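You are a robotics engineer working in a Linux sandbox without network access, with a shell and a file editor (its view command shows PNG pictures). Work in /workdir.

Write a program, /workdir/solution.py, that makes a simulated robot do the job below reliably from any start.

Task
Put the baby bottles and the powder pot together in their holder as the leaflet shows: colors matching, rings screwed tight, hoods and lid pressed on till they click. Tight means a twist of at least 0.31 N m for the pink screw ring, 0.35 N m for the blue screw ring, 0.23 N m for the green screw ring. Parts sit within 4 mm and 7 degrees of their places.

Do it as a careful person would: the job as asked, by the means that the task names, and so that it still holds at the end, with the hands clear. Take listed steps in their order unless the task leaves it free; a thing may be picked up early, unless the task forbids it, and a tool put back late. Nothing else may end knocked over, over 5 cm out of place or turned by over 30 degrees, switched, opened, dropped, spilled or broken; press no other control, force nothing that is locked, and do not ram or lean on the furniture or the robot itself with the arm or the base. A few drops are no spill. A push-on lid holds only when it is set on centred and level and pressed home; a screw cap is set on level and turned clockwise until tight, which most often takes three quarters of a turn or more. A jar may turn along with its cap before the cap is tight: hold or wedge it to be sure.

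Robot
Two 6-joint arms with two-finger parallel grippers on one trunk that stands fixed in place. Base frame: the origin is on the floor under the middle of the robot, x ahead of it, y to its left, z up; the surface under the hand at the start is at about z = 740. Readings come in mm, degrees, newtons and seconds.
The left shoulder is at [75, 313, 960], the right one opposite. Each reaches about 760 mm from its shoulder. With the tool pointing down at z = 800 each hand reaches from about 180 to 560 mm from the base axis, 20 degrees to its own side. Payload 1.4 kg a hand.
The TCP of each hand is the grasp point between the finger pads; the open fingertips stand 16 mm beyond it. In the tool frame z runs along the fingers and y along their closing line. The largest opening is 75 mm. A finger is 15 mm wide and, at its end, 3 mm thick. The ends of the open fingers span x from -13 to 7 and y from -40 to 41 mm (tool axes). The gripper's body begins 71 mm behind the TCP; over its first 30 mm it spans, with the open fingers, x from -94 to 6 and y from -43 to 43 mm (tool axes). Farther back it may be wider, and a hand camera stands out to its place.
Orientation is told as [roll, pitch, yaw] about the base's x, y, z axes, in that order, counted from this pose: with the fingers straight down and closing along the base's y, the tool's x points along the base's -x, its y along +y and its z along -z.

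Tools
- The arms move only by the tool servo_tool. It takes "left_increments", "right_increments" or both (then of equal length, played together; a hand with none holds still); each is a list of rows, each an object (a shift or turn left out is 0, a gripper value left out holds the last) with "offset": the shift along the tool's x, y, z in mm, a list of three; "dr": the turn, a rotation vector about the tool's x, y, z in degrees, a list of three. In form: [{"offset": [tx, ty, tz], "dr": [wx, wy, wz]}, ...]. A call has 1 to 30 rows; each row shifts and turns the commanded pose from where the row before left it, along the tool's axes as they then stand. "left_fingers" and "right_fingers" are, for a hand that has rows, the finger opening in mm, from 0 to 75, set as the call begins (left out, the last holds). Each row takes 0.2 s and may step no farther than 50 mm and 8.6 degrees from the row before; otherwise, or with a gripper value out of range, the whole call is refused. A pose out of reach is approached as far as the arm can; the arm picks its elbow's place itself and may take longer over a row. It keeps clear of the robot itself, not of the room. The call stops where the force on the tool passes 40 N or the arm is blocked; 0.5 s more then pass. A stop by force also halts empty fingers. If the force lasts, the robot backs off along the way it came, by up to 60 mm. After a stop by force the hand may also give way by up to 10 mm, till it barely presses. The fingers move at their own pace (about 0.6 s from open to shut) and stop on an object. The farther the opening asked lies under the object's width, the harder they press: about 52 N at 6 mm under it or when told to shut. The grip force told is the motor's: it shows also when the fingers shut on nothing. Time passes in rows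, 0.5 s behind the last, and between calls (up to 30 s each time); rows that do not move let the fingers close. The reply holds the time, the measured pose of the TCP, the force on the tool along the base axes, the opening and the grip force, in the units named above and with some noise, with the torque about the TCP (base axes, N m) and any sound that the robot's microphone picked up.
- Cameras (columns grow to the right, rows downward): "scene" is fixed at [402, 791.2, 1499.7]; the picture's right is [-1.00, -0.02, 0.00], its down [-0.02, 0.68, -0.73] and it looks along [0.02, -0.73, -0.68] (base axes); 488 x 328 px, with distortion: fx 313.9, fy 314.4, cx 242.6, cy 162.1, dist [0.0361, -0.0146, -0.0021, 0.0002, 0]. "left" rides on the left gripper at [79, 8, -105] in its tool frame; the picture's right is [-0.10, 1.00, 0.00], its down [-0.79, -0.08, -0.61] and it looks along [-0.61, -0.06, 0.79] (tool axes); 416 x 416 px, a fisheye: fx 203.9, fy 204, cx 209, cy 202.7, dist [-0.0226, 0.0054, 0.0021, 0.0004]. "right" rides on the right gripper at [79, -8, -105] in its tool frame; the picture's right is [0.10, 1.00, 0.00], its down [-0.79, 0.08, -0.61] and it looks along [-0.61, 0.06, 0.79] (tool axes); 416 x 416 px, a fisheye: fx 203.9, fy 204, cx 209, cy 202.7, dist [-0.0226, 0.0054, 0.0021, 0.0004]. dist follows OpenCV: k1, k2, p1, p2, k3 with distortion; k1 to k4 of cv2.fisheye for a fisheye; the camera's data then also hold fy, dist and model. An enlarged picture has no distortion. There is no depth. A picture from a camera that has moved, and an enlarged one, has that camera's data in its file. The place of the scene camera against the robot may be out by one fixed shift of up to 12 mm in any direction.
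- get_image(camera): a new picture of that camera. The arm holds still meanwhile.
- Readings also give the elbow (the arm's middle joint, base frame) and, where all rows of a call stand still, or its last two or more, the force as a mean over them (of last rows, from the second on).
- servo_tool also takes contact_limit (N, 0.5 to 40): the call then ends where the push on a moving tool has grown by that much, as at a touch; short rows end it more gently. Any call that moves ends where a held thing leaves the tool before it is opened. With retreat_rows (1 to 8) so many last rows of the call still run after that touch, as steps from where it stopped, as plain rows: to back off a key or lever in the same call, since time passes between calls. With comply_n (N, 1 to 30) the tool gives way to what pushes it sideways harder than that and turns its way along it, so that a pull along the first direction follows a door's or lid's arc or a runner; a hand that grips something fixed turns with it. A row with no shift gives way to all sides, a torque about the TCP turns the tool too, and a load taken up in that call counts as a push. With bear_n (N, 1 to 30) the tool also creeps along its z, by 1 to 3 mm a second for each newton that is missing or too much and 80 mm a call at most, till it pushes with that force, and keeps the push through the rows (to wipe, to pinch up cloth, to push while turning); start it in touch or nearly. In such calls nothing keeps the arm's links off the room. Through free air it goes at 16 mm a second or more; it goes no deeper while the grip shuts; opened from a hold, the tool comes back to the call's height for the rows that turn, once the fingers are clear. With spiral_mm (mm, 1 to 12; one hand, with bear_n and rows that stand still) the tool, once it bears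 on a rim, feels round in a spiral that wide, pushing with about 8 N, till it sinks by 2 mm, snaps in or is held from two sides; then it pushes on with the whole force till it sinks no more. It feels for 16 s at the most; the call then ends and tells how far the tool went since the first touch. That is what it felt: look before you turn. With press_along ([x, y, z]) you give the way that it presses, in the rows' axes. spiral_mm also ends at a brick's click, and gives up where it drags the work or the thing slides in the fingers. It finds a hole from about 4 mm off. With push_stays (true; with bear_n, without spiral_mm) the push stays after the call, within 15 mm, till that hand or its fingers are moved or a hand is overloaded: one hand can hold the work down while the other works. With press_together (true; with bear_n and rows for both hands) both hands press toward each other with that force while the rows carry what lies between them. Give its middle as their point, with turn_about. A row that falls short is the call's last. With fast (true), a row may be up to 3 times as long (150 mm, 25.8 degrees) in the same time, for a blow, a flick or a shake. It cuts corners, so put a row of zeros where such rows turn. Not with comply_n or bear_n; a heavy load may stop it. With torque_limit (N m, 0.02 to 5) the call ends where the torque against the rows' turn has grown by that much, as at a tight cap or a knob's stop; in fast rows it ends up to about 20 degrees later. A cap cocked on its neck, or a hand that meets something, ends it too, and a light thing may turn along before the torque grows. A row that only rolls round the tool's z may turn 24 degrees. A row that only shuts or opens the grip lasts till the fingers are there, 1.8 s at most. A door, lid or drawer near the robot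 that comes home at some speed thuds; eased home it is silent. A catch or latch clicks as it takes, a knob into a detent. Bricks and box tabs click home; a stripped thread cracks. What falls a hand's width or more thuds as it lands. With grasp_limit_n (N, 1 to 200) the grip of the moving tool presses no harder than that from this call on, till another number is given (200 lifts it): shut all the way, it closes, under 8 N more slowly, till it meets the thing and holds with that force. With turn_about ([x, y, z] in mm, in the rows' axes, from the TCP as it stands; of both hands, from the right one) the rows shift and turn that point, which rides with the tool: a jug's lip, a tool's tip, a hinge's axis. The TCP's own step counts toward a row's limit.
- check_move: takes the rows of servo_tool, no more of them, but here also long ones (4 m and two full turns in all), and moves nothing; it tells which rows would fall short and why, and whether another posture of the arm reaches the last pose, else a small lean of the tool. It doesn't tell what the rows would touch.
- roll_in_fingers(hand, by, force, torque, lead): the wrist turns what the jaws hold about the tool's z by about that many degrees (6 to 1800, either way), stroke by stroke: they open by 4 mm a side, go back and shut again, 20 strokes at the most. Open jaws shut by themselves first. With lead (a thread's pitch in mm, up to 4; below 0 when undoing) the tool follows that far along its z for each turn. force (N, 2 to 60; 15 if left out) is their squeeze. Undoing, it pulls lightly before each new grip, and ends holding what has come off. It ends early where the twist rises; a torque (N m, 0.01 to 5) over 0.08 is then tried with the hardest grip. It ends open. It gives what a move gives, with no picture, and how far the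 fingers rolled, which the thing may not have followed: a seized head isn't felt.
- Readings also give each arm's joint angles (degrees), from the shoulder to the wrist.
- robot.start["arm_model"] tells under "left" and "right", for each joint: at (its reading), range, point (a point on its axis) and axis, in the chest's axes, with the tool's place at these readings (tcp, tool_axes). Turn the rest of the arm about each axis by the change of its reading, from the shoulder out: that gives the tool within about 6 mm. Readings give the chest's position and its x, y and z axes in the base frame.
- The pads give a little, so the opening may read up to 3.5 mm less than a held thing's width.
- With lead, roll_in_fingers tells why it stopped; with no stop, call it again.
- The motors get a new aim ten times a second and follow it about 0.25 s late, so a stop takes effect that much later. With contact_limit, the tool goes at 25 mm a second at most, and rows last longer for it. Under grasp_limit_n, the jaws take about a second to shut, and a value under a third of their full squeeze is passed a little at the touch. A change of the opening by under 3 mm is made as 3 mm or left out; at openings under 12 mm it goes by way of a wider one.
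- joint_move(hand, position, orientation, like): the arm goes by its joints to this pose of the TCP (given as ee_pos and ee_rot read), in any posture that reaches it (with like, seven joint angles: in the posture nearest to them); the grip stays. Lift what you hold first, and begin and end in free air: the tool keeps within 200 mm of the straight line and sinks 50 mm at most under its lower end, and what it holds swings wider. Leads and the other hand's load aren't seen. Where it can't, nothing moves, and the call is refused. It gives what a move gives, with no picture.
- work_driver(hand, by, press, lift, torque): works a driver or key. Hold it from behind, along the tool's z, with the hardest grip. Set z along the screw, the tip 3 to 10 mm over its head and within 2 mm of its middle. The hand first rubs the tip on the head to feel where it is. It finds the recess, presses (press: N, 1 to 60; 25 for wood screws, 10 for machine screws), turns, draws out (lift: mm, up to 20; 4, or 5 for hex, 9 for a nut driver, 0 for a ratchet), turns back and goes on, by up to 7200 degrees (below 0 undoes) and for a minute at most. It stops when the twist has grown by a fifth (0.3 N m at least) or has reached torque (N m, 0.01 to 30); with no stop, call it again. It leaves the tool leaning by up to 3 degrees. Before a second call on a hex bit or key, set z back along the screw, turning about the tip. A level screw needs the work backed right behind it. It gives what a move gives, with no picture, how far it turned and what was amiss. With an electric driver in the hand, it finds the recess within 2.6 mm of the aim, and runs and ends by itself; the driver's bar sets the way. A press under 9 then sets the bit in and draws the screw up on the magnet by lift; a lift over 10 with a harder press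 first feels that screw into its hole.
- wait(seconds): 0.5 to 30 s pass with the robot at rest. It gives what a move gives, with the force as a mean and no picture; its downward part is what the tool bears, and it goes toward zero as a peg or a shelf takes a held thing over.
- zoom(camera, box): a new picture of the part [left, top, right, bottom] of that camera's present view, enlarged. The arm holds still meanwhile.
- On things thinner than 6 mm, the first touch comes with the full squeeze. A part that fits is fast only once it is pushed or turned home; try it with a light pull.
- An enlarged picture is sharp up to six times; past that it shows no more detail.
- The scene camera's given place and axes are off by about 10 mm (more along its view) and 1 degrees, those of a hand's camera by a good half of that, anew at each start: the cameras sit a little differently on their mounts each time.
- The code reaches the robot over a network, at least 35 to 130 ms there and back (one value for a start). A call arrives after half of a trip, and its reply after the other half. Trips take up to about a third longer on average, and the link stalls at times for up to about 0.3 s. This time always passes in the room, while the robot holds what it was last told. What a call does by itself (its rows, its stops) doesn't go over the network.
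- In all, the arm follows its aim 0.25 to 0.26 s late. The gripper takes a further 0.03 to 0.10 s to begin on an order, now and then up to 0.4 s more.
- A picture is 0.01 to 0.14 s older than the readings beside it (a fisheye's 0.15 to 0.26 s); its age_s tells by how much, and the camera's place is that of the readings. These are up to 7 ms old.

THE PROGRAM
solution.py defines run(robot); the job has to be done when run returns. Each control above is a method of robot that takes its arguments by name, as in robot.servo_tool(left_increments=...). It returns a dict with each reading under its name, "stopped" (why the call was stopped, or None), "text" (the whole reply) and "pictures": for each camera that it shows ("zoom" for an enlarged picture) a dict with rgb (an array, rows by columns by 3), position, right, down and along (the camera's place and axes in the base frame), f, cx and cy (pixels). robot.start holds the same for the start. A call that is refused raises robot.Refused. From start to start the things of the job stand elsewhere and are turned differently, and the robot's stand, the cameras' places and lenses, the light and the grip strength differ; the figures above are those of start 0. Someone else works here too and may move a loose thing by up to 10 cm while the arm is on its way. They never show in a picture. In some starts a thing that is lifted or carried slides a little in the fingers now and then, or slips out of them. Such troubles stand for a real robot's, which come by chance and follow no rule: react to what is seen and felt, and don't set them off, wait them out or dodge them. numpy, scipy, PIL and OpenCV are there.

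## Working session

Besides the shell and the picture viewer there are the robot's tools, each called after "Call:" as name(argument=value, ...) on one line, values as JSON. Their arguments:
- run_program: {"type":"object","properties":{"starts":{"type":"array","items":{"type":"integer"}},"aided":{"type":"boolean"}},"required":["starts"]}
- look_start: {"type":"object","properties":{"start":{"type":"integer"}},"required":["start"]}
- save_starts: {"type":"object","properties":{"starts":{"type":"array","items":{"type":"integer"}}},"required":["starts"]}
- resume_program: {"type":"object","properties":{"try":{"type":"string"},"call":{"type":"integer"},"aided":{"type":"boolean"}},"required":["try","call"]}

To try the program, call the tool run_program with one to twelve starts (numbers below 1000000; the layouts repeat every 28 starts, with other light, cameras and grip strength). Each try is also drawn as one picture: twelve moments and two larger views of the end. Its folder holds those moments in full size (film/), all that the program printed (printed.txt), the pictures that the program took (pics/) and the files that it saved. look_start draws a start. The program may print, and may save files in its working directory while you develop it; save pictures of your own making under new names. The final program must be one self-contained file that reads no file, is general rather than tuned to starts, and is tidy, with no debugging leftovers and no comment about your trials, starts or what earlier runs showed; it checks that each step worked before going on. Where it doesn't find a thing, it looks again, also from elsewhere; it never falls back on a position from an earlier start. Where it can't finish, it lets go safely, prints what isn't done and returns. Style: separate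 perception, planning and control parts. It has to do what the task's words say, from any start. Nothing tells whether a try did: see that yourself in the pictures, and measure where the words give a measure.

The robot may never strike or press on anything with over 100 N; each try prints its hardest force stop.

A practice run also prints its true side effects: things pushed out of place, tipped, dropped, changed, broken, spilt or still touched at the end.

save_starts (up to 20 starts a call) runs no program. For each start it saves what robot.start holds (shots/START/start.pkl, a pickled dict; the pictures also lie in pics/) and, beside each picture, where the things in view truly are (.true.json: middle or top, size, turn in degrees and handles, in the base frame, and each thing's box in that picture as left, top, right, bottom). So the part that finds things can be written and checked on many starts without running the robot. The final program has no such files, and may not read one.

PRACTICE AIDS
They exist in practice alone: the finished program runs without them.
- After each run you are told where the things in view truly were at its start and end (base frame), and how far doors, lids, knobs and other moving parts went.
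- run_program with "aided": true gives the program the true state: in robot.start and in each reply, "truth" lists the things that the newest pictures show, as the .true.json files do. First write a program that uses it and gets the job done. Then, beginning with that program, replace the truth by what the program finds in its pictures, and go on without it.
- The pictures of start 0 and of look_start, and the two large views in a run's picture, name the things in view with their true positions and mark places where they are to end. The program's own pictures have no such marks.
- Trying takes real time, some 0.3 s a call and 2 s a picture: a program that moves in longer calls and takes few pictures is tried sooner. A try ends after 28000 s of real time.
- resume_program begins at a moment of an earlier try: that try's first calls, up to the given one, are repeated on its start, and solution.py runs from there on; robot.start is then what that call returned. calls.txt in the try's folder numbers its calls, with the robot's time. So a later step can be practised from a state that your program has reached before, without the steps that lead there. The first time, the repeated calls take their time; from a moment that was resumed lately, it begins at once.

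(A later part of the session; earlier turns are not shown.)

```bash
cd /workdir && cat src/a_geometry.py src/b_models.py
```

```text
"""Assembles a baby bottle set in its holder with two soft-jointed arms.

Sections: geometry, models, perception, planning, control and the job itself.
Lengths are in mm, angles in degrees, poses are 4 x 4 matrices in the base frame.
"""
import itertools
from collections import Counter
from dataclasses import dataclass, replace

import cv2
import numpy as np
from scipy import ndimage
from scipy.linalg import block_diag
from scipy.optimize import least_squares
from scipy.spatial import ConvexHull
from scipy.spatial.transform import Rotation

# =============================================================================
# Geometry
# =============================================================================

X, Y, Z = np.eye(3)
TABLE = 740.0
SIDE = {"left": 1, "right": -1}
DOWN = np.diag([-1.0, 1.0, -1.0])

UPPER_ARM = 264.0
FOREARM = np.array([245.0, 0.0, 60.0])
WRIST_LINK = 74.0
WRIST_TO_TCP = np.array([44.0, 0.0, 166.3])
JOINT_MIN = np.array([-148.0, -88.0, 14.0, -88.0, 2.0, -118.0])
JOINT_MAX = np.array([173.0, 118.0, 175.0, 88.0, 178.0, 118.0])


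def unit(v):
    v = np.asarray(v, float)
    return v / np.maximum(np.linalg.norm(v, axis=-1, keepdims=True), 1e-12)


def length(v):
    return np.linalg.norm(v, axis=-1)


def wrap(angle):
    return (angle + 180.0) % 360.0 - 180.0


def heading(v):
    return np.degrees(np.arctan2(v[..., 1], v[..., 0]))


def direction(angle):
    a = np.radians(angle)
    return np.stack([np.cos(a), np.sin(a), 0.0 * a], -1)


def angle_between(a, b):
    return np.degrees(np.arccos(np.clip(np.sum(unit(a) * unit(b), -1), -1, 1)))


def flat(v):
    return np.asarray(v, float) * [1.0, 1.0, 0.0]


def ramp(x, low, high):
    return np.clip((x - low) / (high - low), 0.0, 1.0)


def about(axis, angle):
    """Rotations about the coordinate axis 0, 1 or 2; the angle may be an array."""
    a = np.radians(np.asarray(angle, float))
    i, j = (axis + 1) % 3, (axis + 2) % 3
    m = np.zeros(a.shape + (3, 3))
    m[..., axis, axis] = 1.0
    m[..., i, i] = m[..., j, j] = np.cos(a)
    m[..., j, i] = np.sin(a)
    m[..., i, j] = -np.sin(a)
    return m


def turn(vector):
    return Rotation.from_rotvec(vector, degrees=True).as_matrix()


def turn_vector(matrix):
    return Rotation.from_matrix(matrix).as_rotvec(degrees=True)


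def align(a, b):
    """The smallest rotation that takes direction a to direction b."""
    return turn(unit(np.cross(a, b) + [1e-10, 0, 0]) * angle_between(a, b)[..., None])


def pose(position=(0.0, 0.0, 0.0), rotation=np.eye(3)):
    position, rotation = np.asarray(position, float), np.asarray(rotation, float)
    t = np.zeros(np.broadcast_shapes(position.shape[:-1], rotation.shape[:-2]) + (4, 4))
    t[..., :3, :3], t[..., :3, 3], t[..., 3, 3] = rotation, position, 1.0
    return t


def rotated(rotation, v):
    return np.einsum("...ij,...j->...i", rotation, v)


def inverse(t):
    back = np.swapaxes(t[..., :3, :3], -1, -2)
    return pose(-rotated(back, t[..., :3, 3]), back)


def apply(t, points):
    """One point or a list of points, moved by one pose or by each of several."""
    points = np.asarray(points, float)
    moved = points @ np.swapaxes(t[..., :3, :3], -1, -2)
    return moved + (t[..., :3, 3] if points.ndim == 1 else t[..., None, :3, 3])


def shifted(t, offset):
    return pose(t[..., :3, 3] + offset, t[..., :3, :3])


def turned(t, rotation, centre):
    return pose(centre + rotated(rotation, t[..., :3, 3] - centre), rotation @ t[..., :3, :3])


def blend(a, b, share):
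    """Poses on the straight way from a to b."""
    share = np.asarray(share, float)[..., None]
    swing = turn_vector(a[:3, :3].T @ b[:3, :3])
    return pose(a[:3, 3] + share * (b[:3, 3] - a[:3, 3]), a[:3, :3] @ turn(share * swing))


def tool_rotation(yaw, lean):
    """Fingers closing level; a positive lean swings them away from the camera's side."""
    return about(2, yaw) @ about(1, -np.asarray(lean, float)) @ DOWN


def arm_base(hand):
    return np.array([60.0, 300.0 * SIDE[hand], 960.0])


def arm_chain(hand, q):
    """Tool pose, joint origins and joint axes for one or many sets of joint angles."""
    s, q = SIDE[hand], np.asarray(q, float)
    r1 = about(2, -s * q[..., 0])
    r2 = r1 @ about(1, q[..., 1])
    r3 = r2 @ about(1, q[..., 2] - 90)
    r4 = r3 @ about(1, q[..., 3] - 90)
    r5 = r4 @ about(0, s * (q[..., 4] - 90))
    tool = r5 @ about(2, s * q[..., 5]) @ DOWN
    shoulder = arm_base(hand) + 20.0 * r1[..., 0]
    elbow = shoulder + UPPER_ARM * r2[..., 2]
    knuckle = elbow + r3 @ FOREARM
    wrist = knuckle - WRIST_LINK * r4[..., 2]
    origins = np.stack([arm_base(hand) + 0 * wrist, shoulder, elbow, knuckle, wrist, wrist], -2)
    pitch = r1[..., 1]
    axes = np.stack([-s * r1[..., 2], pitch, pitch, pitch, s * r4[..., 0], s * r5[..., 2]], -2)
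    return pose(wrist + tool @ WRIST_TO_TCP, tool), origins, axes


def forward(hand, q):
    return arm_chain(hand, q)[0]


def inverse_kinematics(hand, t):
    """Joint angles for one or many tool poses; NaN where the arm is too short."""
    s, r = SIDE[hand], t[..., :3, :3]
    wrist = t[..., :3, 3] - r @ WRIST_TO_TCP - arm_base(hand)
    azimuth = heading(wrist)
    local = about(2, -azimuth) @ r
    pitch = np.degrees(np.arctan2(local[..., 0, 2], local[..., 2, 2])) % 360
    swing = np.degrees(np.arcsin(np.clip(local[..., 1, 2], -1, 1)))
    roll = heading((about(0, -swing) @ about(1, 180 - pitch) @ local @ DOWN)[..., 0])
    out = length(wrist[..., :2]) - 20.0 - WRIST_LINK * np.sin(np.radians(pitch))
    up = wrist[..., 2] - WRIST_LINK * np.cos(np.radians(pitch))
    fore = length(FOREARM)
    cosine = (out ** 2 + up ** 2 - UPPER_ARM ** 2 - fore ** 2) / (2 * UPPER_ARM * fore)
    bend = np.arccos(np.where(np.abs(cosine) <= 1, cosine, np.nan))
    q2 = np.degrees(np.arctan2(out, up) - np.arctan2(fore * np.sin(bend), UPPER_ARM + fore * cosine))
    q3 = np.degrees(bend + np.arctan2(FOREARM[2], FOREARM[0]))
    return np.stack([-s * azimuth, q2, q3, pitch - q2 - q3, 90 + s * swing, s * roll], -1)


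def joint_room(q):
    """Degrees left to the nearest joint limit; negative where the pose is out of reach."""
    return np.nan_to_num(np.minimum(q - JOINT_MIN, JOINT_MAX - q).min(-1), nan=-99.0)


def jacobian(hand, q, point=None):
    """Shift of a point on the tool and turn of the tool, per degree of each joint."""
    tool, origins, axes = arm_chain(hand, q)
    point = tool[:3, 3] if point is None else point
    return np.vstack([np.radians(1.0) * np.cross(axes, point - origins).T, axes.T])


def gravity_load(hand, q):
    """Rough torque in N m that the arm's own weight puts on each joint."""
    tool, origins, axes = arm_chain(hand, q)
    o = np.moveaxis(origins, -2, 0)
    masses = [((o[1] + o[2]) / 2, 1.4), ((o[2] + o[3]) / 2, 1.0), (o[3], 0.45), (o[4], 0.4),
              (apply(tool, [-44.0, 0.0, -100.0]), 0.8)]
    load = np.zeros(np.shape(q))
    for link, (centre, mass) in enumerate(masses, 2):
        moment = np.cross(centre[..., None, :] - origins, -9.81e-3 * mass * Z)
        load[..., :link] += np.sum(moment * axes, -1)[..., :link]
    return load


# =============================================================================
# Models of the parts and of the gripper
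# =============================================================================

def box(xs, ys, zs):
    return list(itertools.product(xs, ys, zs))


def along(corners, spacing):
    """Points about evenly spread along a polyline, with its direction at each."""
    corners = np.asarray(corners, float)
    points, tangents = [], []
    for a, b in zip(corners, corners[1:]):
        count = max(1, int(round(length(b - a) / spacing)))
        points.append(a + np.outer((np.arange(count) + 0.5) / count, b - a))
        tangents.append(np.tile(unit(b - a), (count, 1)))
    return np.vstack(points), np.vstack(tangents)


class Shape:
    """A body of revolution. Its profile runs (radius, height) from the bottom, round the outside.

    painted lists the profile's segments that bear the part's colour (all, if left out), faint those on which it
    only shows from close by. The largest patch of that colour has its middle at the height mark and shows an area
    of about patch mm2; vivid tells how saturated it looks. bulk is the profile of what else must not be touched.
    """
    HALO = 50
    SWELL = 1.012   # colours bleed, so that a part looks a little wider than it is

    def __init__(self, profile, patch, mark, painted=None, faint=(), centre=None, bulk=(), vivid=1.0):
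        self.profile = np.array(profile, float) * [self.SWELL, 1.0]
        self.start, self.end = self.profile[:-1], self.profile[1:]
        step = unit(self.end - self.start)
        self.normal = np.c_[step[:, 1], -step[:, 0]]
        count = len(self.start)
        self.painted = np.isin(np.arange(count), range(count) if painted is None else painted)
        self.faint = np.isin(np.arange(count), faint)
        self.radius, self.height = self.profile.max(0)
        self.middle, self.span = self.height / 2 * Z, np.hypot(self.radius, self.height / 2)
        self.patch, self.mark, self.vivid = patch, mark * Z, vivid
        self.centre = (self.height / 2 if centre is None else centre) * Z
        rim = np.vstack([along(line, 0.5)[0] for line in (profile, bulk) if len(line)])
        widths = np.full(int(self.height) + 2 * self.HALO, -1.0)
        np.maximum.at(widths, np.round(rim[:, 1]).astype(int) + self.HALO, rim[:, 0])
        self.reach = widths.max()
        self.distances = ndimage.distance_transform_edt(np.arange(self.reach + self.HALO) > widths[:, None] + 0.5)
        levels = np.flatnonzero(widths >= 0)
        levels = np.unique(np.r_[levels[::15], levels[-1], np.flatnonzero(widths == self.reach)[[0, -1]]])
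        self.skin = np.vstack([widths[z] * direction(np.arange(0, 360, 30)) + (z - self.HALO) * Z for z in levels])

    def distance(self, points):
        """About how far points in the shape's own frame lie from it."""
        z, r = points[..., 2] + self.HALO + 0.5, np.hypot(points[..., 0], points[..., 1]) + 0.5
        near_z, near_r = np.clip(z, 0, len(self.distances) - 1), np.minimum(r, self.distances.shape[1] - 1)
        return self.distances[near_z.astype(int), near_r.astype(int)] + np.maximum(np.abs(z - near_z), r - near_r)

    def hit(self, eye, rays):
        """For each ray from the eye: its multiple at the first hit (inf if none) and the segment."""
        (r0, z0), (r1, z1) = self.start.T, self.end.T
        level = z0 == z1
        slope = (r1 - r0) / np.where(level, 1.0, z1 - z0)
        rise = np.where(np.abs(rays[:, 2:]) < 1e-9, 1e-9, rays[:, 2:])
        at_eye = r0 + slope * (eye[2] - z0)
        a = np.sum(rays[:, :2] ** 2, 1)[:, None] - (slope * rise) ** 2
        b = (rays[:, :2] @ eye[:2])[:, None] - slope * rise * at_eye
        c = eye[:2] @ eye[:2] - at_eye ** 2
        root = np.sqrt(np.where(b * b - a * c >= 0, b * b - a * c, np.nan))
        a = np.where(np.abs(a) < 1e-12, 1e-12, a)
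        t = np.stack([(-b - root) / a, (-b + root) / a])
        z = eye[2] + t * rise
        t = np.where((t > 0) & ((z - z0) * (z - z1) <= 0), t, np.inf).min(0)
        plane = (z0 - eye[2]) / rise
        r = np.hypot(eye[0] + plane * rays[:, :1], eye[1] + plane * rays[:, 1:2])
        t = np.where(level, np.where((plane > 0) & ((r - r0) * (r - r1) <= 0), plane, np.inf), t)
        return t.min(1), t.argmin(1)

    def edges(self, eye, spacing):
        """Points and tangents of the rims and outlines that may show from the eye."""
        points, tangents = [], []
        for i in range(1, len(self.start)):
            r, z = self.profile[i]
            before, after = self.normal[i - 1], self.normal[i]
            ring = direction(np.linspace(0, 360, int(np.clip(6.3 * r / spacing, 8, 90)), endpoint=False))
            rim = r * ring + z * Z
            sight = eye - rim
            faces = [n[0] * np.sum(ring * sight, 1) + n[1] * sight[:, 2] > 0 for n in (before, after)]
            marked = before @ after < 0.75 or self.painted[i - 1] != self.painted[i]
            shows = (faces[0] != faces[1]) | (faces[0] & marked)
            points.append(rim[shows])
            tangents.append(np.cross(Z, ring[shows]))
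        for a, b, n in zip(self.start, self.end, self.normal):
            if n[0] < 0.05:
                continue
            cosine = (n[0] * a[0] + n[1] * (a[1] - eye[2])) / (n[0] * max(length(eye[:2]), 1e-6))
            count = int(min(length(b - a) / spacing, 30))
            if abs(cosine) < 1 and count:
                r, z = (a + np.outer((np.arange(count) + 0.5) / count, b - a)).T
                for sign in (-1, 1):
                    out = direction(heading(eye) + sign * np.degrees(np.arccos(cosine)))
                    points.append(np.outer(r, out) + np.outer(z, Z))
                    tangents.append(np.tile(unit((b - a)[0] * out + (b - a)[1] * Z), (count, 1)))
        return np.vstack(points), np.vstack(tangents)


SHAPES = {
    "bottle": Shape([(0, 0), (24.4, 0), (25.9, 1.5), (25.9, 11.5), (26.1, 18.5), (26, 70.2), (26.1, 81.7),
                     (26, 85.5), (17.9, 98), (17.9, 112), (15.9, 112), (15.9, 98), (0, 98)],
                    560, 76, painted=[3, 5], centre=80, bulk=[(26, 0), (26, 92)], vivid=0.6),
    "pot": Shape([(0, 0), (24.5, 0), (26, 1.5), (26, 52), (21.8, 52), (21.8, 61), (18.6, 61), (18.6, 52),
                  (0, 52)], 3200, 32, centre=50),
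    "vent": Shape([(0, 0), (2.5, 0.6), (3.9, 3.3), (3.9, 79.3), (11.1, 79.3), (14.1, 85), (17, 85), (17, 90),
                   (8.55, 90), (8.55, 98.2), (7.2, 100.2), (0, 100.2)], 1050, 72, centre=87.5),
    "teat": Shape([(0, 0), (17.5, 0), (17.5, 2.5), (13.4, 2.5), (13.4, 12), (12.4, 15.7), (10, 19.5), (7, 23),
                   (5.5, 27), (5.1, 28.5), (5.6, 31.5), (3.5, 36), (0, 36)],
                  700, 11, painted=range(3, 12), faint=range(3), centre=8),
    "ring": Shape([(19, 0), (26, 0), (26, 13.3), (21.9, 13.3), (21.9, 21.5), (14.3, 21.5), (14.3, 13.3),
                   (19, 13.3), (19, 0)], 1900, 11, centre=15),
    "hood": Shape([(0, 0), (26, 0), (25.4, 41), (23, 43), (12, 44.5), (0, 45)], 3000, 23, centre=30),
    "lid": Shape([(0, 0), (26, 0), (26, 11), (25, 12), (0, 12)], 2200, 6),
    "well": Shape([(27.2, 0), (32, 0), (32, 26), (30, 26), (27.2, 23.5), (27.2, 0)], 2200, 13, centre=20,
                  bulk=[(50, -8), (50, 0)]),
}
PLATE = 8.0
WELL_PITCH = 80.0
WELL_ORDER = ("pink", "blue", "green", "yellow")
WELL_OFFSETS = WELL_PITCH * (np.arange(4) - 1.5)
BOTTLE_COLOURS = WELL_ORDER[:3]
# The leaflet's order, and how high over its well's floor each part ends.
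SEATS = {"pot": 0.0, "bottle": 0.0, "vent": 27.0, "teat": 117.0, "ring": 101.3, "lid": 52.0, "hood": 114.6}
STEPS = list(SEATS)
STACKS = {**dict.fromkeys(BOTTLE_COLOURS, ("bottle", "vent", "teat", "ring", "hood")), "yellow": ("pot", "lid")}
KIT = ([("well", colour) for colour in WELL_ORDER]
       + [(kind, colour) for kind in ("bottle", "ring", "hood") for colour in BOTTLE_COLOURS]
       + [("pot", "cream"), ("lid", "yellow")] + 3 * [("vent", "teal"), ("teat", "amber")])


@dataclass(eq=False)
class Part:
    """A thing of the set. Its pose's z runs along its axis; well is the one that it sits in, once it does."""
    kind: str
    colour: str
    pose: np.ndarray
    well: "Part" = None

    @property
    def shape(self):
        return SHAPES[self.kind]

    @property
    def foot(self):
        return self.pose[:3, 3]

    @property
    def centre(self):
        return apply(self.pose, self.shape.centre)

    @property
    def axis(self):
        return self.pose[:3, 2]

    @property
    def skin(self):
        return apply(self.pose, self.shape.skin)

    @property
    def name(self):
        return f"{self.colour} {self.kind}"

    @property
    def loose(self):
        return self.kind != "well" and self.well is None

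    @property
    def frame(self):
        """The pose with its y level, and upright if it nearly is. A well keeps its x along the holder."""
        if self.axis[2] > 0.97:
            return pose(self.centre - self.shape.centre, about(2, heading(self.pose[:3, 0]) * (self.kind == "well")))
        return pose(self.foot, about(2, heading(self.axis)) @ about(1, angle_between(self.axis, Z)))

    def at(self, place, fixed=False):
        """A copy at another pose; a fixed one doesn't count as loose."""
        return Part(self.kind, self.colour, place, self.well or (self if fixed else None))

    def seated(self, well):
        return Part(self.kind, self.colour, pose(well.foot + SEATS[self.kind] * Z), well)

    def suits(self, well):
        return self.kind in STACKS[well.colour] and self.colour in (well.colour, "cream", "teal", "amber")


class Block:
    """A convex body, given by its corners."""

    def __init__(self, corners):
        self.middle = np.mean(corners, 0)
        self.span = length(corners - self.middle).max()
        self.planes = np.unique(ConvexHull(corners).equations.round(6), axis=0)

    def hit(self, eye, rays):
        toward = rays @ self.planes[:, :3].T
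        t = -(self.planes[:, :3] @ eye + self.planes[:, 3]) / np.where(np.abs(toward) < 1e-9, 1e-9, toward)
        enter, leave = np.where(toward < 0, t, -np.inf).max(1), np.where(toward >= 0, t, np.inf).min(1)
        return np.where((enter < leave) & (enter > 0), enter, np.inf), np.zeros(len(rays), int)


# One finger in tool axes, with y counted outward from its pad. The edges are those that its camera sees.
FINGER_EDGES = ([(-45.3, 1.9, -30), (-35.1, 1.2, -19), (-25, 0.5, -8), (-17.8, 0, 0), (-13.4, 0, 5), (-7.9, 0, 12)],
                [(7.5, 0.5, 13), (7.5, 2, 13)],
                [(7.5, 2.5, 11), (7.7, 3.5, 4), (7.4, 5, -3), (7.4, 6.7, -13), (8.3, 12, -28), (8.2, 18.3, -43)])
FINGER_PIECES = (box([-8, 8], [-0.3, 3], [14]) + box([-30, 8], [-0.3, 7.2], [-13]),
                 box([-30, 8], [0, 7.2], [-13]) + box([-96, 9], [1, 28], [-58, -72]) + box([-96], [1, 12], [-46]))
PALM = (Block(box([-96, 10], [-48, 48], [-103, -62])), Block(box([-75, -12], [-32, 32], [-230, -100])))
FINGERTIP = 15.0
WIDEST = 75.0


def finger_points(points, opening):
    """Points of one finger as they lie on both fingers at an opening."""
    shifted_out = np.asarray(points, float) + opening / 2 * Y
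    return np.vstack([shifted_out, shifted_out * [1, -1, 1]])


def gripper_blocks(opening):
    pieces = [half for piece in FINGER_PIECES for half in np.split(finger_points(piece, opening), 2)]
    return [Block(piece) for piece in pieces] + list(PALM)


# Sections of a finger as (z, lowest x, thickness).
FINGER_SECTIONS = ((FINGERTIP, -7, 2.5), (7, -12, 3), (-2, -19, 5), (-11, -28, 6.5), (-20, -36, 9), (-30, -45, 12),
                   (-35, -62, 14), (-40, -79, 17), (-46, -96, 20), (-58, -96, 28))


def body_distance(points):
    """About how far points lie from the robot's mast, from its deck and from the bases of its arms."""
    x, y, z = np.moveaxis(points, -1, 0)
    deck, base = np.stack([x - 176, z - 854]), np.stack([np.hypot(x - 60, np.abs(y) - 300) - 72, z - 1000])
    return np.min([x - 110] + [np.hypot(*np.maximum(d, 0)) + np.minimum(d.max(0), 0) for d in (deck, base)], 0)


def gripper_balls(hand, opening):
    """Middles (tool axes) and radii of balls that together stand for the fingers, palm, wrist and camera."""
    finger = [(x, y, z) for z, low, thickness in FINGER_SECTIONS
              for x in np.linspace(low, 8, int((8 - low) / 13) + 2) for y in (0, thickness)]
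    palm = box(np.linspace(-86, 0, 6), np.linspace(-38, 38, 5), [-72, -93])
    wrist = box([-44], [0], [-125, -166, -200])
    camera = [(x, 8 * SIDE[hand], -126) for x in (15, 35, 55)] + [(82, 8 * SIDE[hand], -122)]
    radii = 2 * len(finger) * [0] + len(palm) * [11] + len(wrist) * [38] + [14, 14, 14, 18]
    return np.vstack([finger_points(finger, opening), palm, wrist, camera]), np.array(radii, float)
```

```bash
cd /workdir && cat src/c_vision.py src/d_calibration.py
```

```text
# =============================================================================
# Perception: pictures, colours and the fitting of shapes
# =============================================================================

# Hue and its tolerance, and the saturations at which a colour begins and ends. They are measured in
# log-chroma about grey, after the table's wood has been brought to its usual tint.
WOOD_TINT = np.array([0.19, -0.30])
COLOURS = {"pink": (14, 30, 0.24, 9), "blue": (143, 22, 0.25, 9), "teal": (191, 20, 0.28, 9),
           "green": (232, 22, 0.28, 9), "yellow": (283, 14, 0.62, 9), "amber": (298, 11, 0.53, 0.95)}


def log_chroma(rgb):
    logs = np.log(rgb + 4.0)
    return np.stack([logs[..., 0] - logs[..., 1], logs[..., 2] - logs[..., 1]], -1)


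def sample(image, pixels):
    pixels = np.asarray(pixels, np.float32)
    rows = pixels.reshape(len(pixels), -1, 2)
    values = cv2.remap(image, rows[..., 0], rows[..., 1], cv2.INTER_LINEAR, borderMode=cv2.BORDER_REPLICATE)
    return values.reshape(pixels.shape[:-1] + image.shape[2:])


def occluded(eye, points, bodies):
    """Which points lie behind one of the bodies, given with their poses."""
    covered, rays = np.zeros(len(points), bool), unit(points - eye)
    for body, place in bodies:
        local = inverse(place)
        own_eye = apply(local, eye)
        near = ~covered & (length(np.cross(rays @ place[:3, :3], body.middle - own_eye)) < body.span)
        if near.any():
            covered[near] = body.hit(own_eye, apply(local, points[near]) - own_eye)[0] < 0.997
    return covered


class Lens:
    def __init__(self, data):
        self.focal = np.array([data["f"], data.get("fy", data["f"])], float)
        self.middle = np.array([data["cx"], data["cy"]], float)
        self.fisheye = data.get("model") == "fisheye"
        self.dist = np.array(data["dist"][:4], float) if self.fisheye else np.zeros(4)
        self.size = np.array(data["rgb"].shape[1::-1], float)

    def bent(self, angle):
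        return angle * (1 + np.polyval(self.dist[::-1], angle ** 2) * angle ** 2)

    def project(self, v):
        if self.fisheye:
            plane = unit(v[..., :2]) * self.bent(np.arctan2(length(v[..., :2]), v[..., 2]))[..., None]
        else:
            plane = v[..., :2] / np.maximum(v[..., 2:], 1e-3)
        return plane * self.focal + self.middle

    def rays(self, pixels):
        plane = (np.asarray(pixels, float) - self.middle) / self.focal
        if not self.fisheye:
            return unit(np.concatenate([plane, np.ones_like(plane[..., :1])], -1))
        angle = seen = length(plane)[..., None]
        for _ in range(4):
            angle = angle + seen - self.bent(angle)
        return np.concatenate([unit(plane) * np.sin(angle), np.cos(angle)], -1)

    def covers(self, pixels, margin=3.0):
        inside = np.all((pixels >= margin) & (pixels <= self.size - 1 - margin), -1)
        return inside & (length(pixels - self.middle) < 222 - margin) if self.fisheye else inside


class Picture:
    """A hand camera's picture with its lens, its colour maps and the arm's state when it was taken."""

    def __init__(self, data, arm):
        self.lens, self.model, self.q, self.slack = Lens(data), arm.model, arm.q, arm.slack
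        self.rgb = cv2.GaussianBlur(data["rgb"].astype(np.float32), (0, 0), 0.7)
        self.opening, self.gripper = arm.opening, gripper_blocks(arm.opening)
        self.maps = {}
        self.locate()

    def locate(self):
        self.tool = self.model.tool(self.q, self.slack)
        self.camera = self.tool @ self.model.mount
        self.eye = self.camera[:3, 3]

    def pixel_size(self, point):
        return length(point - self.eye) / self.lens.focal[0]

    def pixels(self, points):
        return self.lens.project(apply(inverse(self.camera), points))

    def rays(self, pixels):
        return self.lens.rays(pixels) @ self.camera[:3, :3].T

    def on_level(self, pixels, z):
        rays = self.rays(pixels)
        return self.eye + rays * ((z - self.eye[2]) / np.minimum(rays[..., 2:], -1e-3))

    def paint(self, part):
        return self.colour(part.colour, part.shape.vivid)

    def painted(self, shape):
        return shape.painted if self.lens.fisheye else shape.painted | shape.faint

    def colour(self, name, vivid=1.0):
        """How much each pixel looks like the colour, from 0 to 1."""
        if (name, vivid) not in self.maps:
            chroma = log_chroma(self.rgb) - self.model.tint + WOOD_TINT
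            strength, light = length(chroma), self.rgb.max(-1)
            if name == "wood":
                match = ramp(length(chroma - WOOD_TINT), 0.15, 0.08)
            elif name == "cream":
                match = ramp(length(chroma - 0.45 * WOOD_TINT), 0.16, 0.08) * ramp(light, 55, 75)
            elif name == "grey":
                match = ramp(strength, 0.4, 0.25)
            else:
                hue, spread, low, high = COLOURS[name]
                match = ramp(np.abs(wrap(heading(chroma) - hue)), 1.4 * spread, 0.7 * spread)
                match *= ramp(strength / vivid - low, -0.09, 0.09) * ramp(strength - high, 0.09, -0.09)
                match *= ramp(light, 25, 45)
            self.maps[name, vivid] = match.astype(np.float32)
        return self.maps[name, vivid]

    def hidden(self, points, others=()):
        """Which points lie behind the gripper or behind one of the given parts."""
        return occluded(self.eye, points, [(b, self.tool) for b in self.gripper] + [(p.shape, p.pose) for p in others])

    def grid(self, step):
        columns, rows = (np.arange(step / 2 - 0.5, size, step) for size in self.lens.size)
        return np.stack(np.meshgrid(columns, rows), -1)

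    def open_view(self, parts=()):
        """A mask of the pixels that show neither the gripper nor one of the parts."""
        pixels = self.grid(4)
        blocked = self.hidden(self.eye + 900.0 * self.rays(pixels.reshape(-1, 2))).reshape(pixels.shape[:2])
        blocked = ndimage.binary_dilation(blocked | ~self.lens.covers(pixels)).astype(np.uint8)
        blocked = cv2.resize(blocked, self.rgb.shape[1::-1], interpolation=cv2.INTER_NEAREST)
        for part in parts:
            if self.sees(part.centre, -30):
                hull = cv2.convexHull(np.round(self.pixels(part.skin)).astype(np.int32))
                cv2.fillConvexPoly(blocked, hull, 1)
                cv2.polylines(blocked, [hull], True, 1, int(8 / self.pixel_size(part.centre)) + 1)
        return blocked == 0

    def sees(self, point, margin=3.0):
        return (point - self.eye) @ self.camera[:3, 2] > 10 and self.lens.covers(self.pixels(point), margin)


@dataclass
class Outline:
    """Edge points of a part as a picture should show them."""
    points: np.ndarray
    pixels: np.ndarray
    normals: np.ndarray
    coloured: np.ndarray
    share: float


@dataclass
class Fit:
    """The motion that lays parts on a picture, how well their edges then agree and how much of them shows."""
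    motion: np.ndarray
    quality: float = 0.0
    share: float = 0.0


def outline(picture, part, others=()):
    """The visible edges; the normal of a colour edge points away from the colour."""
    shape, local = part.shape, np.linalg.inv(part.pose)
    eye = apply(local, picture.eye)
    points, tangents = shape.edges(eye, max(2.5 * picture.pixel_size(part.centre), 1.6))
    world = apply(part.pose, points)
    pixels = picture.pixels(world)
    normals = unit(picture.pixels(apply(part.pose, points + 0.1 * tangents)) - pixels)[:, ::-1] * [1, -1]
    sight = points - eye
    reach, _ = shape.hit(eye, sight * (1 - 1.0 / length(sight))[:, None])
    paint, face = [], []
    for sign in (-1, 1):
        t, segment = shape.hit(eye, picture.rays(pixels + 1.6 * sign * normals) @ local[:3, :3].T)
        paint.append(np.isfinite(t) & picture.painted(shape)[segment])
        face.append(np.where(np.isfinite(t), segment, -1))
    normals[paint[1] & ~paint[0]] *= -1
    own = (reach > 1) & (face[0] != face[1])
    shown = own & picture.lens.covers(pixels)
    shown[shown] = ~picture.hidden(world[shown], others)
    return Outline(world[shown], pixels[shown], normals[shown], (paint[0] != paint[1])[shown],
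                   shown.sum() / max(own.sum(), 1))


def best_shift(picture, edges, reach):
    """The shift in the picture that best lays the colour edges of (part, outline) pairs on the colours' borders."""
    step = max(1.0, reach / 14)
    line = np.arange(-reach, reach + 0.01, step)
    shifts = np.stack(np.meshgrid(line, line), -1).reshape(-1, 1, 2)
    pick = slice(None, None, sum(edge.coloured.sum() for _, edge in edges) // 100 + 1)
    scores = []
    for part, edge in edges:
        if edge.coloured.any():
            pixels, gap = edge.pixels[edge.coloured][pick], max(1.5, step) * edge.normals[edge.coloured][pick]
            match = picture.paint(part)
            scores.append(sample(match, shifts + pixels - gap) - sample(match, shifts + pixels + gap))
    return shifts[np.argmax(np.hstack(scores).mean(1) - 0.05 * length(shifts[:, 0]) / reach), 0]


def find_edges(picture, part, edge, reach):
    """For each model point: how far along its normal the picture's edge lies, and how clear it is."""
    offsets = np.arange(-np.ceil(reach) - 2.5, np.ceil(reach) + 2.6, 0.5)
    line = edge.pixels[:, None] + offsets[:, None] * edge.normals[:, None]
    rgb, match = sample(picture.rgb, line), sample(picture.paint(part), line)
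    change = length(rgb[:, 6:-4] - rgb[:, 4:-6]) / (rgb.mean((1, 2))[:, None] + 15)
    border = np.clip(match[:, :-10] - match[:, 10:], 0, 1)
    offsets = offsets[5:-5]
    gate = np.where(edge.coloured[:, None], 0.15 + border, 1.0)
    score = np.sqrt(change) * gate * np.exp(-0.5 * (offsets / (1.2 * reach)) ** 2)
    score[:, 1:-1] *= (change[:, 1:-1] >= change[:, :-2]) & (change[:, 1:-1] >= change[:, 2:])
    best = score[:, 1:-1].argmax(1) + 1
    rows = np.arange(len(best))
    before, peak, after = (change[rows, best + k] for k in (-1, 0, 1))
    fine = np.clip(0.5 * (before - after) / np.minimum(before - 2 * peak + after, -1e-6), -1, 1)
    clear = ramp(peak, 0.015, 0.06) * (score[rows, best] > 0)
    trust = np.where(edge.coloured, 0.2 + 0.8 * ramp(border[rows, best], 0, 0.5), 0.5)
    return offsets[best] + 0.5 * fine, clear * trust


def fit_parts(picture, parts, search, spread, tilt=0.0, others=(), axes=np.eye(3), pivot=None):
    """Fits parts, as one rigid body, to the picture's edges, from a guess that is off by up to search mm.

    spread and tilt tell how far the body may shift along each of the axes and turn about them, at the pivot.
    """
    doubts = (np.maximum(np.broadcast_to(v, 3), 1e-3) for v in (spread, tilt))
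    prior = block_diag(*(axes @ np.diag(doubt ** -2.0) @ axes.T for doubt in doubts))
    pivot = np.mean([part.centre for part in parts], 0) if pivot is None else pivot
    pixel = picture.pixel_size(pivot)
    state = np.zeros(6)

    def motion():
        return shifted(turned(pose(), turn(state[3:]), pivot), state[:3])

    def visible_edges():
        now = [part.at(motion() @ part.pose) for part in parts]
        edges = [(part, outline(picture, part, [*others, *(p for p in now if p is not part)])) for part in now]
        return [(part, edge) for part, edge in edges if len(edge.points)]

    edges = visible_edges()
    if search > 2.5 * pixel and sum(edge.coloured.sum() for _, edge in edges) >= 8:
        wanted = picture.rays(picture.pixels(pivot) + best_shift(picture, edges, search / pixel))
        across = (np.eye(3) - np.outer(wanted, wanted)) / 0.05
        state[:3] = np.linalg.solve(across + prior[:3, :3], across @ (picture.eye - pivot))
    for reach in np.geomspace(max(3.0, min(search, 3.5) / pixel), 2.0, 5):
        edges = visible_edges()
        if sum(len(edge.points) for _, edge in edges) < 12:
            return Fit(pose())
        found = [find_edges(picture, part, edge, reach) for part, edge in edges]
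        offset, clear = (np.concatenate(column) for column in zip(*found))
        points, pixels, normals, coloured = (np.concatenate([getattr(edge, key) for _, edge in edges])
                                             for key in ("points", "pixels", "normals", "coloured"))
        slope = np.stack([np.sum((picture.pixels(points + 0.1 * a) - pixels) * normals, 1) / 0.1
                          for a in np.eye(3)], 1)
        slope, step = np.c_[slope, np.radians(1.0) * np.cross(points - pivot - state[:3], slope)], np.zeros(6)
        for width in (reach, 0.6 * reach, 0.4 * reach, 0.4 * reach):
            miss = offset - slope @ step
            weight = clear / (1 + (miss / width) ** 2) ** 2 * min(1.0, 60 / len(clear)) / 0.5 ** 2
            normal = slope.T @ (weight[:, None] * slope)
            step = np.linalg.solve(normal + prior, slope.T @ (weight * offset) - prior @ state)
        state += step
    close = np.abs(offset - slope @ step) < max(0.8, 0.4 / pixel)
    judged = coloured if coloured.sum() >= 8 else np.ones(len(close), bool)
    return Fit(motion(), float(np.mean((clear * close)[judged])), max(edge.share for _, edge in edges))


def overlap(picture, part, others=()):
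    """How well the colour fills the part's painted faces, and only those, from 0 to 1."""
    shape, local = part.shape, np.linalg.inv(part.pose)
    corners = picture.pixels(apply(part.pose, box([-shape.radius, shape.radius], [-shape.radius, shape.radius],
                                                  [0, shape.height])))
    lines = np.linspace(corners.min(0) - 2, corners.max(0) + 2, 40 if shape.height > 90 else 26)
    pixels = np.stack(np.meshgrid(*lines.T), -1).reshape(-1, 2)
    rays = picture.rays(pixels)
    t, segment = shape.hit(apply(local, picture.eye), rays @ local[:3, :3].T)
    on = np.isfinite(t)
    points = picture.eye + rays * np.where(on, t - 0.5, length(part.centre - picture.eye) + 60)[:, None]
    shown = picture.lens.covers(pixels) & ~picture.hidden(points, others)
    painted = on & picture.painted(shape)[segment]
    if (painted & shown).sum() < 6:
        return 0.0
    match = sample(picture.paint(part), pixels[:, None])[:, 0] * shown
    stray = match[~painted] * np.where(on[~painted], 0.3, 1.0)
    return float(match[painted].sum() / ((painted & shown).sum() + stray.sum()))


# =============================================================================
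# Perception: where the hands and their cameras truly are
# =============================================================================

def camera_pose(data):
    u, _, v = np.linalg.svd(np.c_[data["right"], data["down"], data["along"]])
    return pose(data["position"], u @ v)


def wood_tint(pictures):
    """The colour of the table ahead of the robot, in log-chroma. It stands in for a grey card."""
    ahead = np.array(box(np.arange(380, 620, 6.0), np.arange(-220, 220, 6.0), [TABLE]))
    pixels = [(picture, picture.pixels(ahead)) for picture in pictures]
    rgb = np.vstack([sample(picture.rgb, at[:, None])[picture.lens.covers(at), 0] for picture, at in pixels])
    chroma = log_chroma(rgb)
    warm = (np.abs(chroma[:, 0] - 0.25) < 0.2) & (np.abs(chroma[:, 1] + 0.4) < 0.28) & (rgb.mean(1) > 60)
    return np.median(chroma[warm], 0) if warm.sum() > 500 else WOOD_TINT


def fit_mount(nominal, shots):
    """The camera's pose on the tool, from pictures of the empty fingers given as (data, opening)."""
    points, tangents = (np.vstack(v) for v in zip(*(along(edge, 1.5) for edge in FINGER_EDGES)))
    tangents = np.vstack([tangents, tangents * [-1, 1, -1]])
    views = [(Lens(data), cv2.GaussianBlur(data["rgb"].max(-1).astype(np.float32), (0, 0), 0.6),
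              finger_points(points, opening)) for data, opening in shots]

    def mount(x):
        return pose(nominal[:3, 3] + x[:3], turn(x[3:]) @ nominal[:3, :3])

    def seen(x, lens, edge):
        pixels = lens.project(apply(inverse(mount(x)), edge))
        ahead = lens.project(apply(inverse(mount(x)), edge + 0.1 * tangents))
        return pixels, unit(ahead - pixels)[:, ::-1] * [1, -1]

    def contrast(x):
        lens, light, edge = views[0]
        pixels, normals = seen(x, lens, edge)
        inside, outside = (sample(light, (pixels + k * normals)[:, None]) + 10 for k in (-3, 3))
        return np.mean(np.log(outside / inside))

    shifts = box(np.arange(-14, 15, 2.0), np.arange(-14, 15, 2.0), np.arange(-15, 16, 5.0))
    x = max((np.r_[nominal[:3, :3] @ shift, 0, 0, 0] for shift in shifts), key=contrast)
    for reach in (8, 6, 4, 3, 3):
        found = []
        for lens, light, edge in views:
            pixels, normals = seen(x, lens, edge)
            offsets = np.arange(-reach - 1, reach + 1.01, 0.25)
            line = sample(light, pixels[:, None] + offsets[:, None] * normals[:, None])
            rise = line[:, 8:] - line[:, :-8]
            best, rows = rise.argmax(1), np.arange(len(edge))
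            weight = ramp(rise[rows, best], 12, 35) * (line[rows, np.maximum(best - 2, 0)] < 85) * lens.covers(pixels)
            found.append((pixels + offsets[best + 4][:, None] * normals, normals, weight / 0.7))

        def misfit(v):
            misses = [np.sum((seen(v, lens, edge)[0] - at) * normals, 1) * weight
                      for (lens, _, edge), (at, normals, weight) in zip(views, found)]
            return np.concatenate(misses + [v / [5, 5, 5, 0.4, 0.4, 0.4]])

        x = least_squares(misfit, x, loss="soft_l1").x
    return mount(x)


class ArmModel:
    """Turns joint readings into the tool's true pose and back; it also knows its camera's mount and tint.

    The errors are, in turn: joint offsets, joint sag per N m, the base's shift and lean, the tool's shift and lean.
    """
    USUAL = np.array([0, 0, 0, 0, 0, 0, 0, 0.03, 0, 0.3, 0, 0, 0, 0, 0, 0, 0, 0, 0, 0, 0, 0, 0, 0], float)
    SPREAD = np.array([0.7, 0.8, 1.2, 2.2, 2.2, 2.2, 0.01, 0.04, 0.15, 0.4, 0.5, 0.01,
                       10, 8, 5, 0.2, 0.4, 0.01, 1, 1, 2, 0.3, 0.3, 0.3])
    PLAY = np.array([0.16, 0.045, 0.025, 0.05, 0.06, 0.06])

    def __init__(self, hand, mount):
        self.hand, self.mount = hand, mount
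        self.errors, self.tint = self.USUAL.copy(), WOOD_TINT

    def joint_error(self, q, slack):
        return self.errors[:6] + self.errors[6:12] * gravity_load(self.hand, q) - self.PLAY * slack

    def ends(self):
        base = turned(pose(), turn(self.errors[15:18]), arm_base(self.hand))
        return shifted(base, self.errors[12:15]), pose(self.errors[18:21], turn(self.errors[21:24]))

    def tool(self, q, slack=0.0):
        base, tip = self.ends()
        return base @ forward(self.hand, q + self.joint_error(q, slack)) @ tip

    def joints(self, tool, slack=0.0):
        base, tip = self.ends()
        q = inverse_kinematics(self.hand, inverse(base) @ tool @ inverse(tip))
        return q - self.joint_error(q - self.errors[:6], slack)
```

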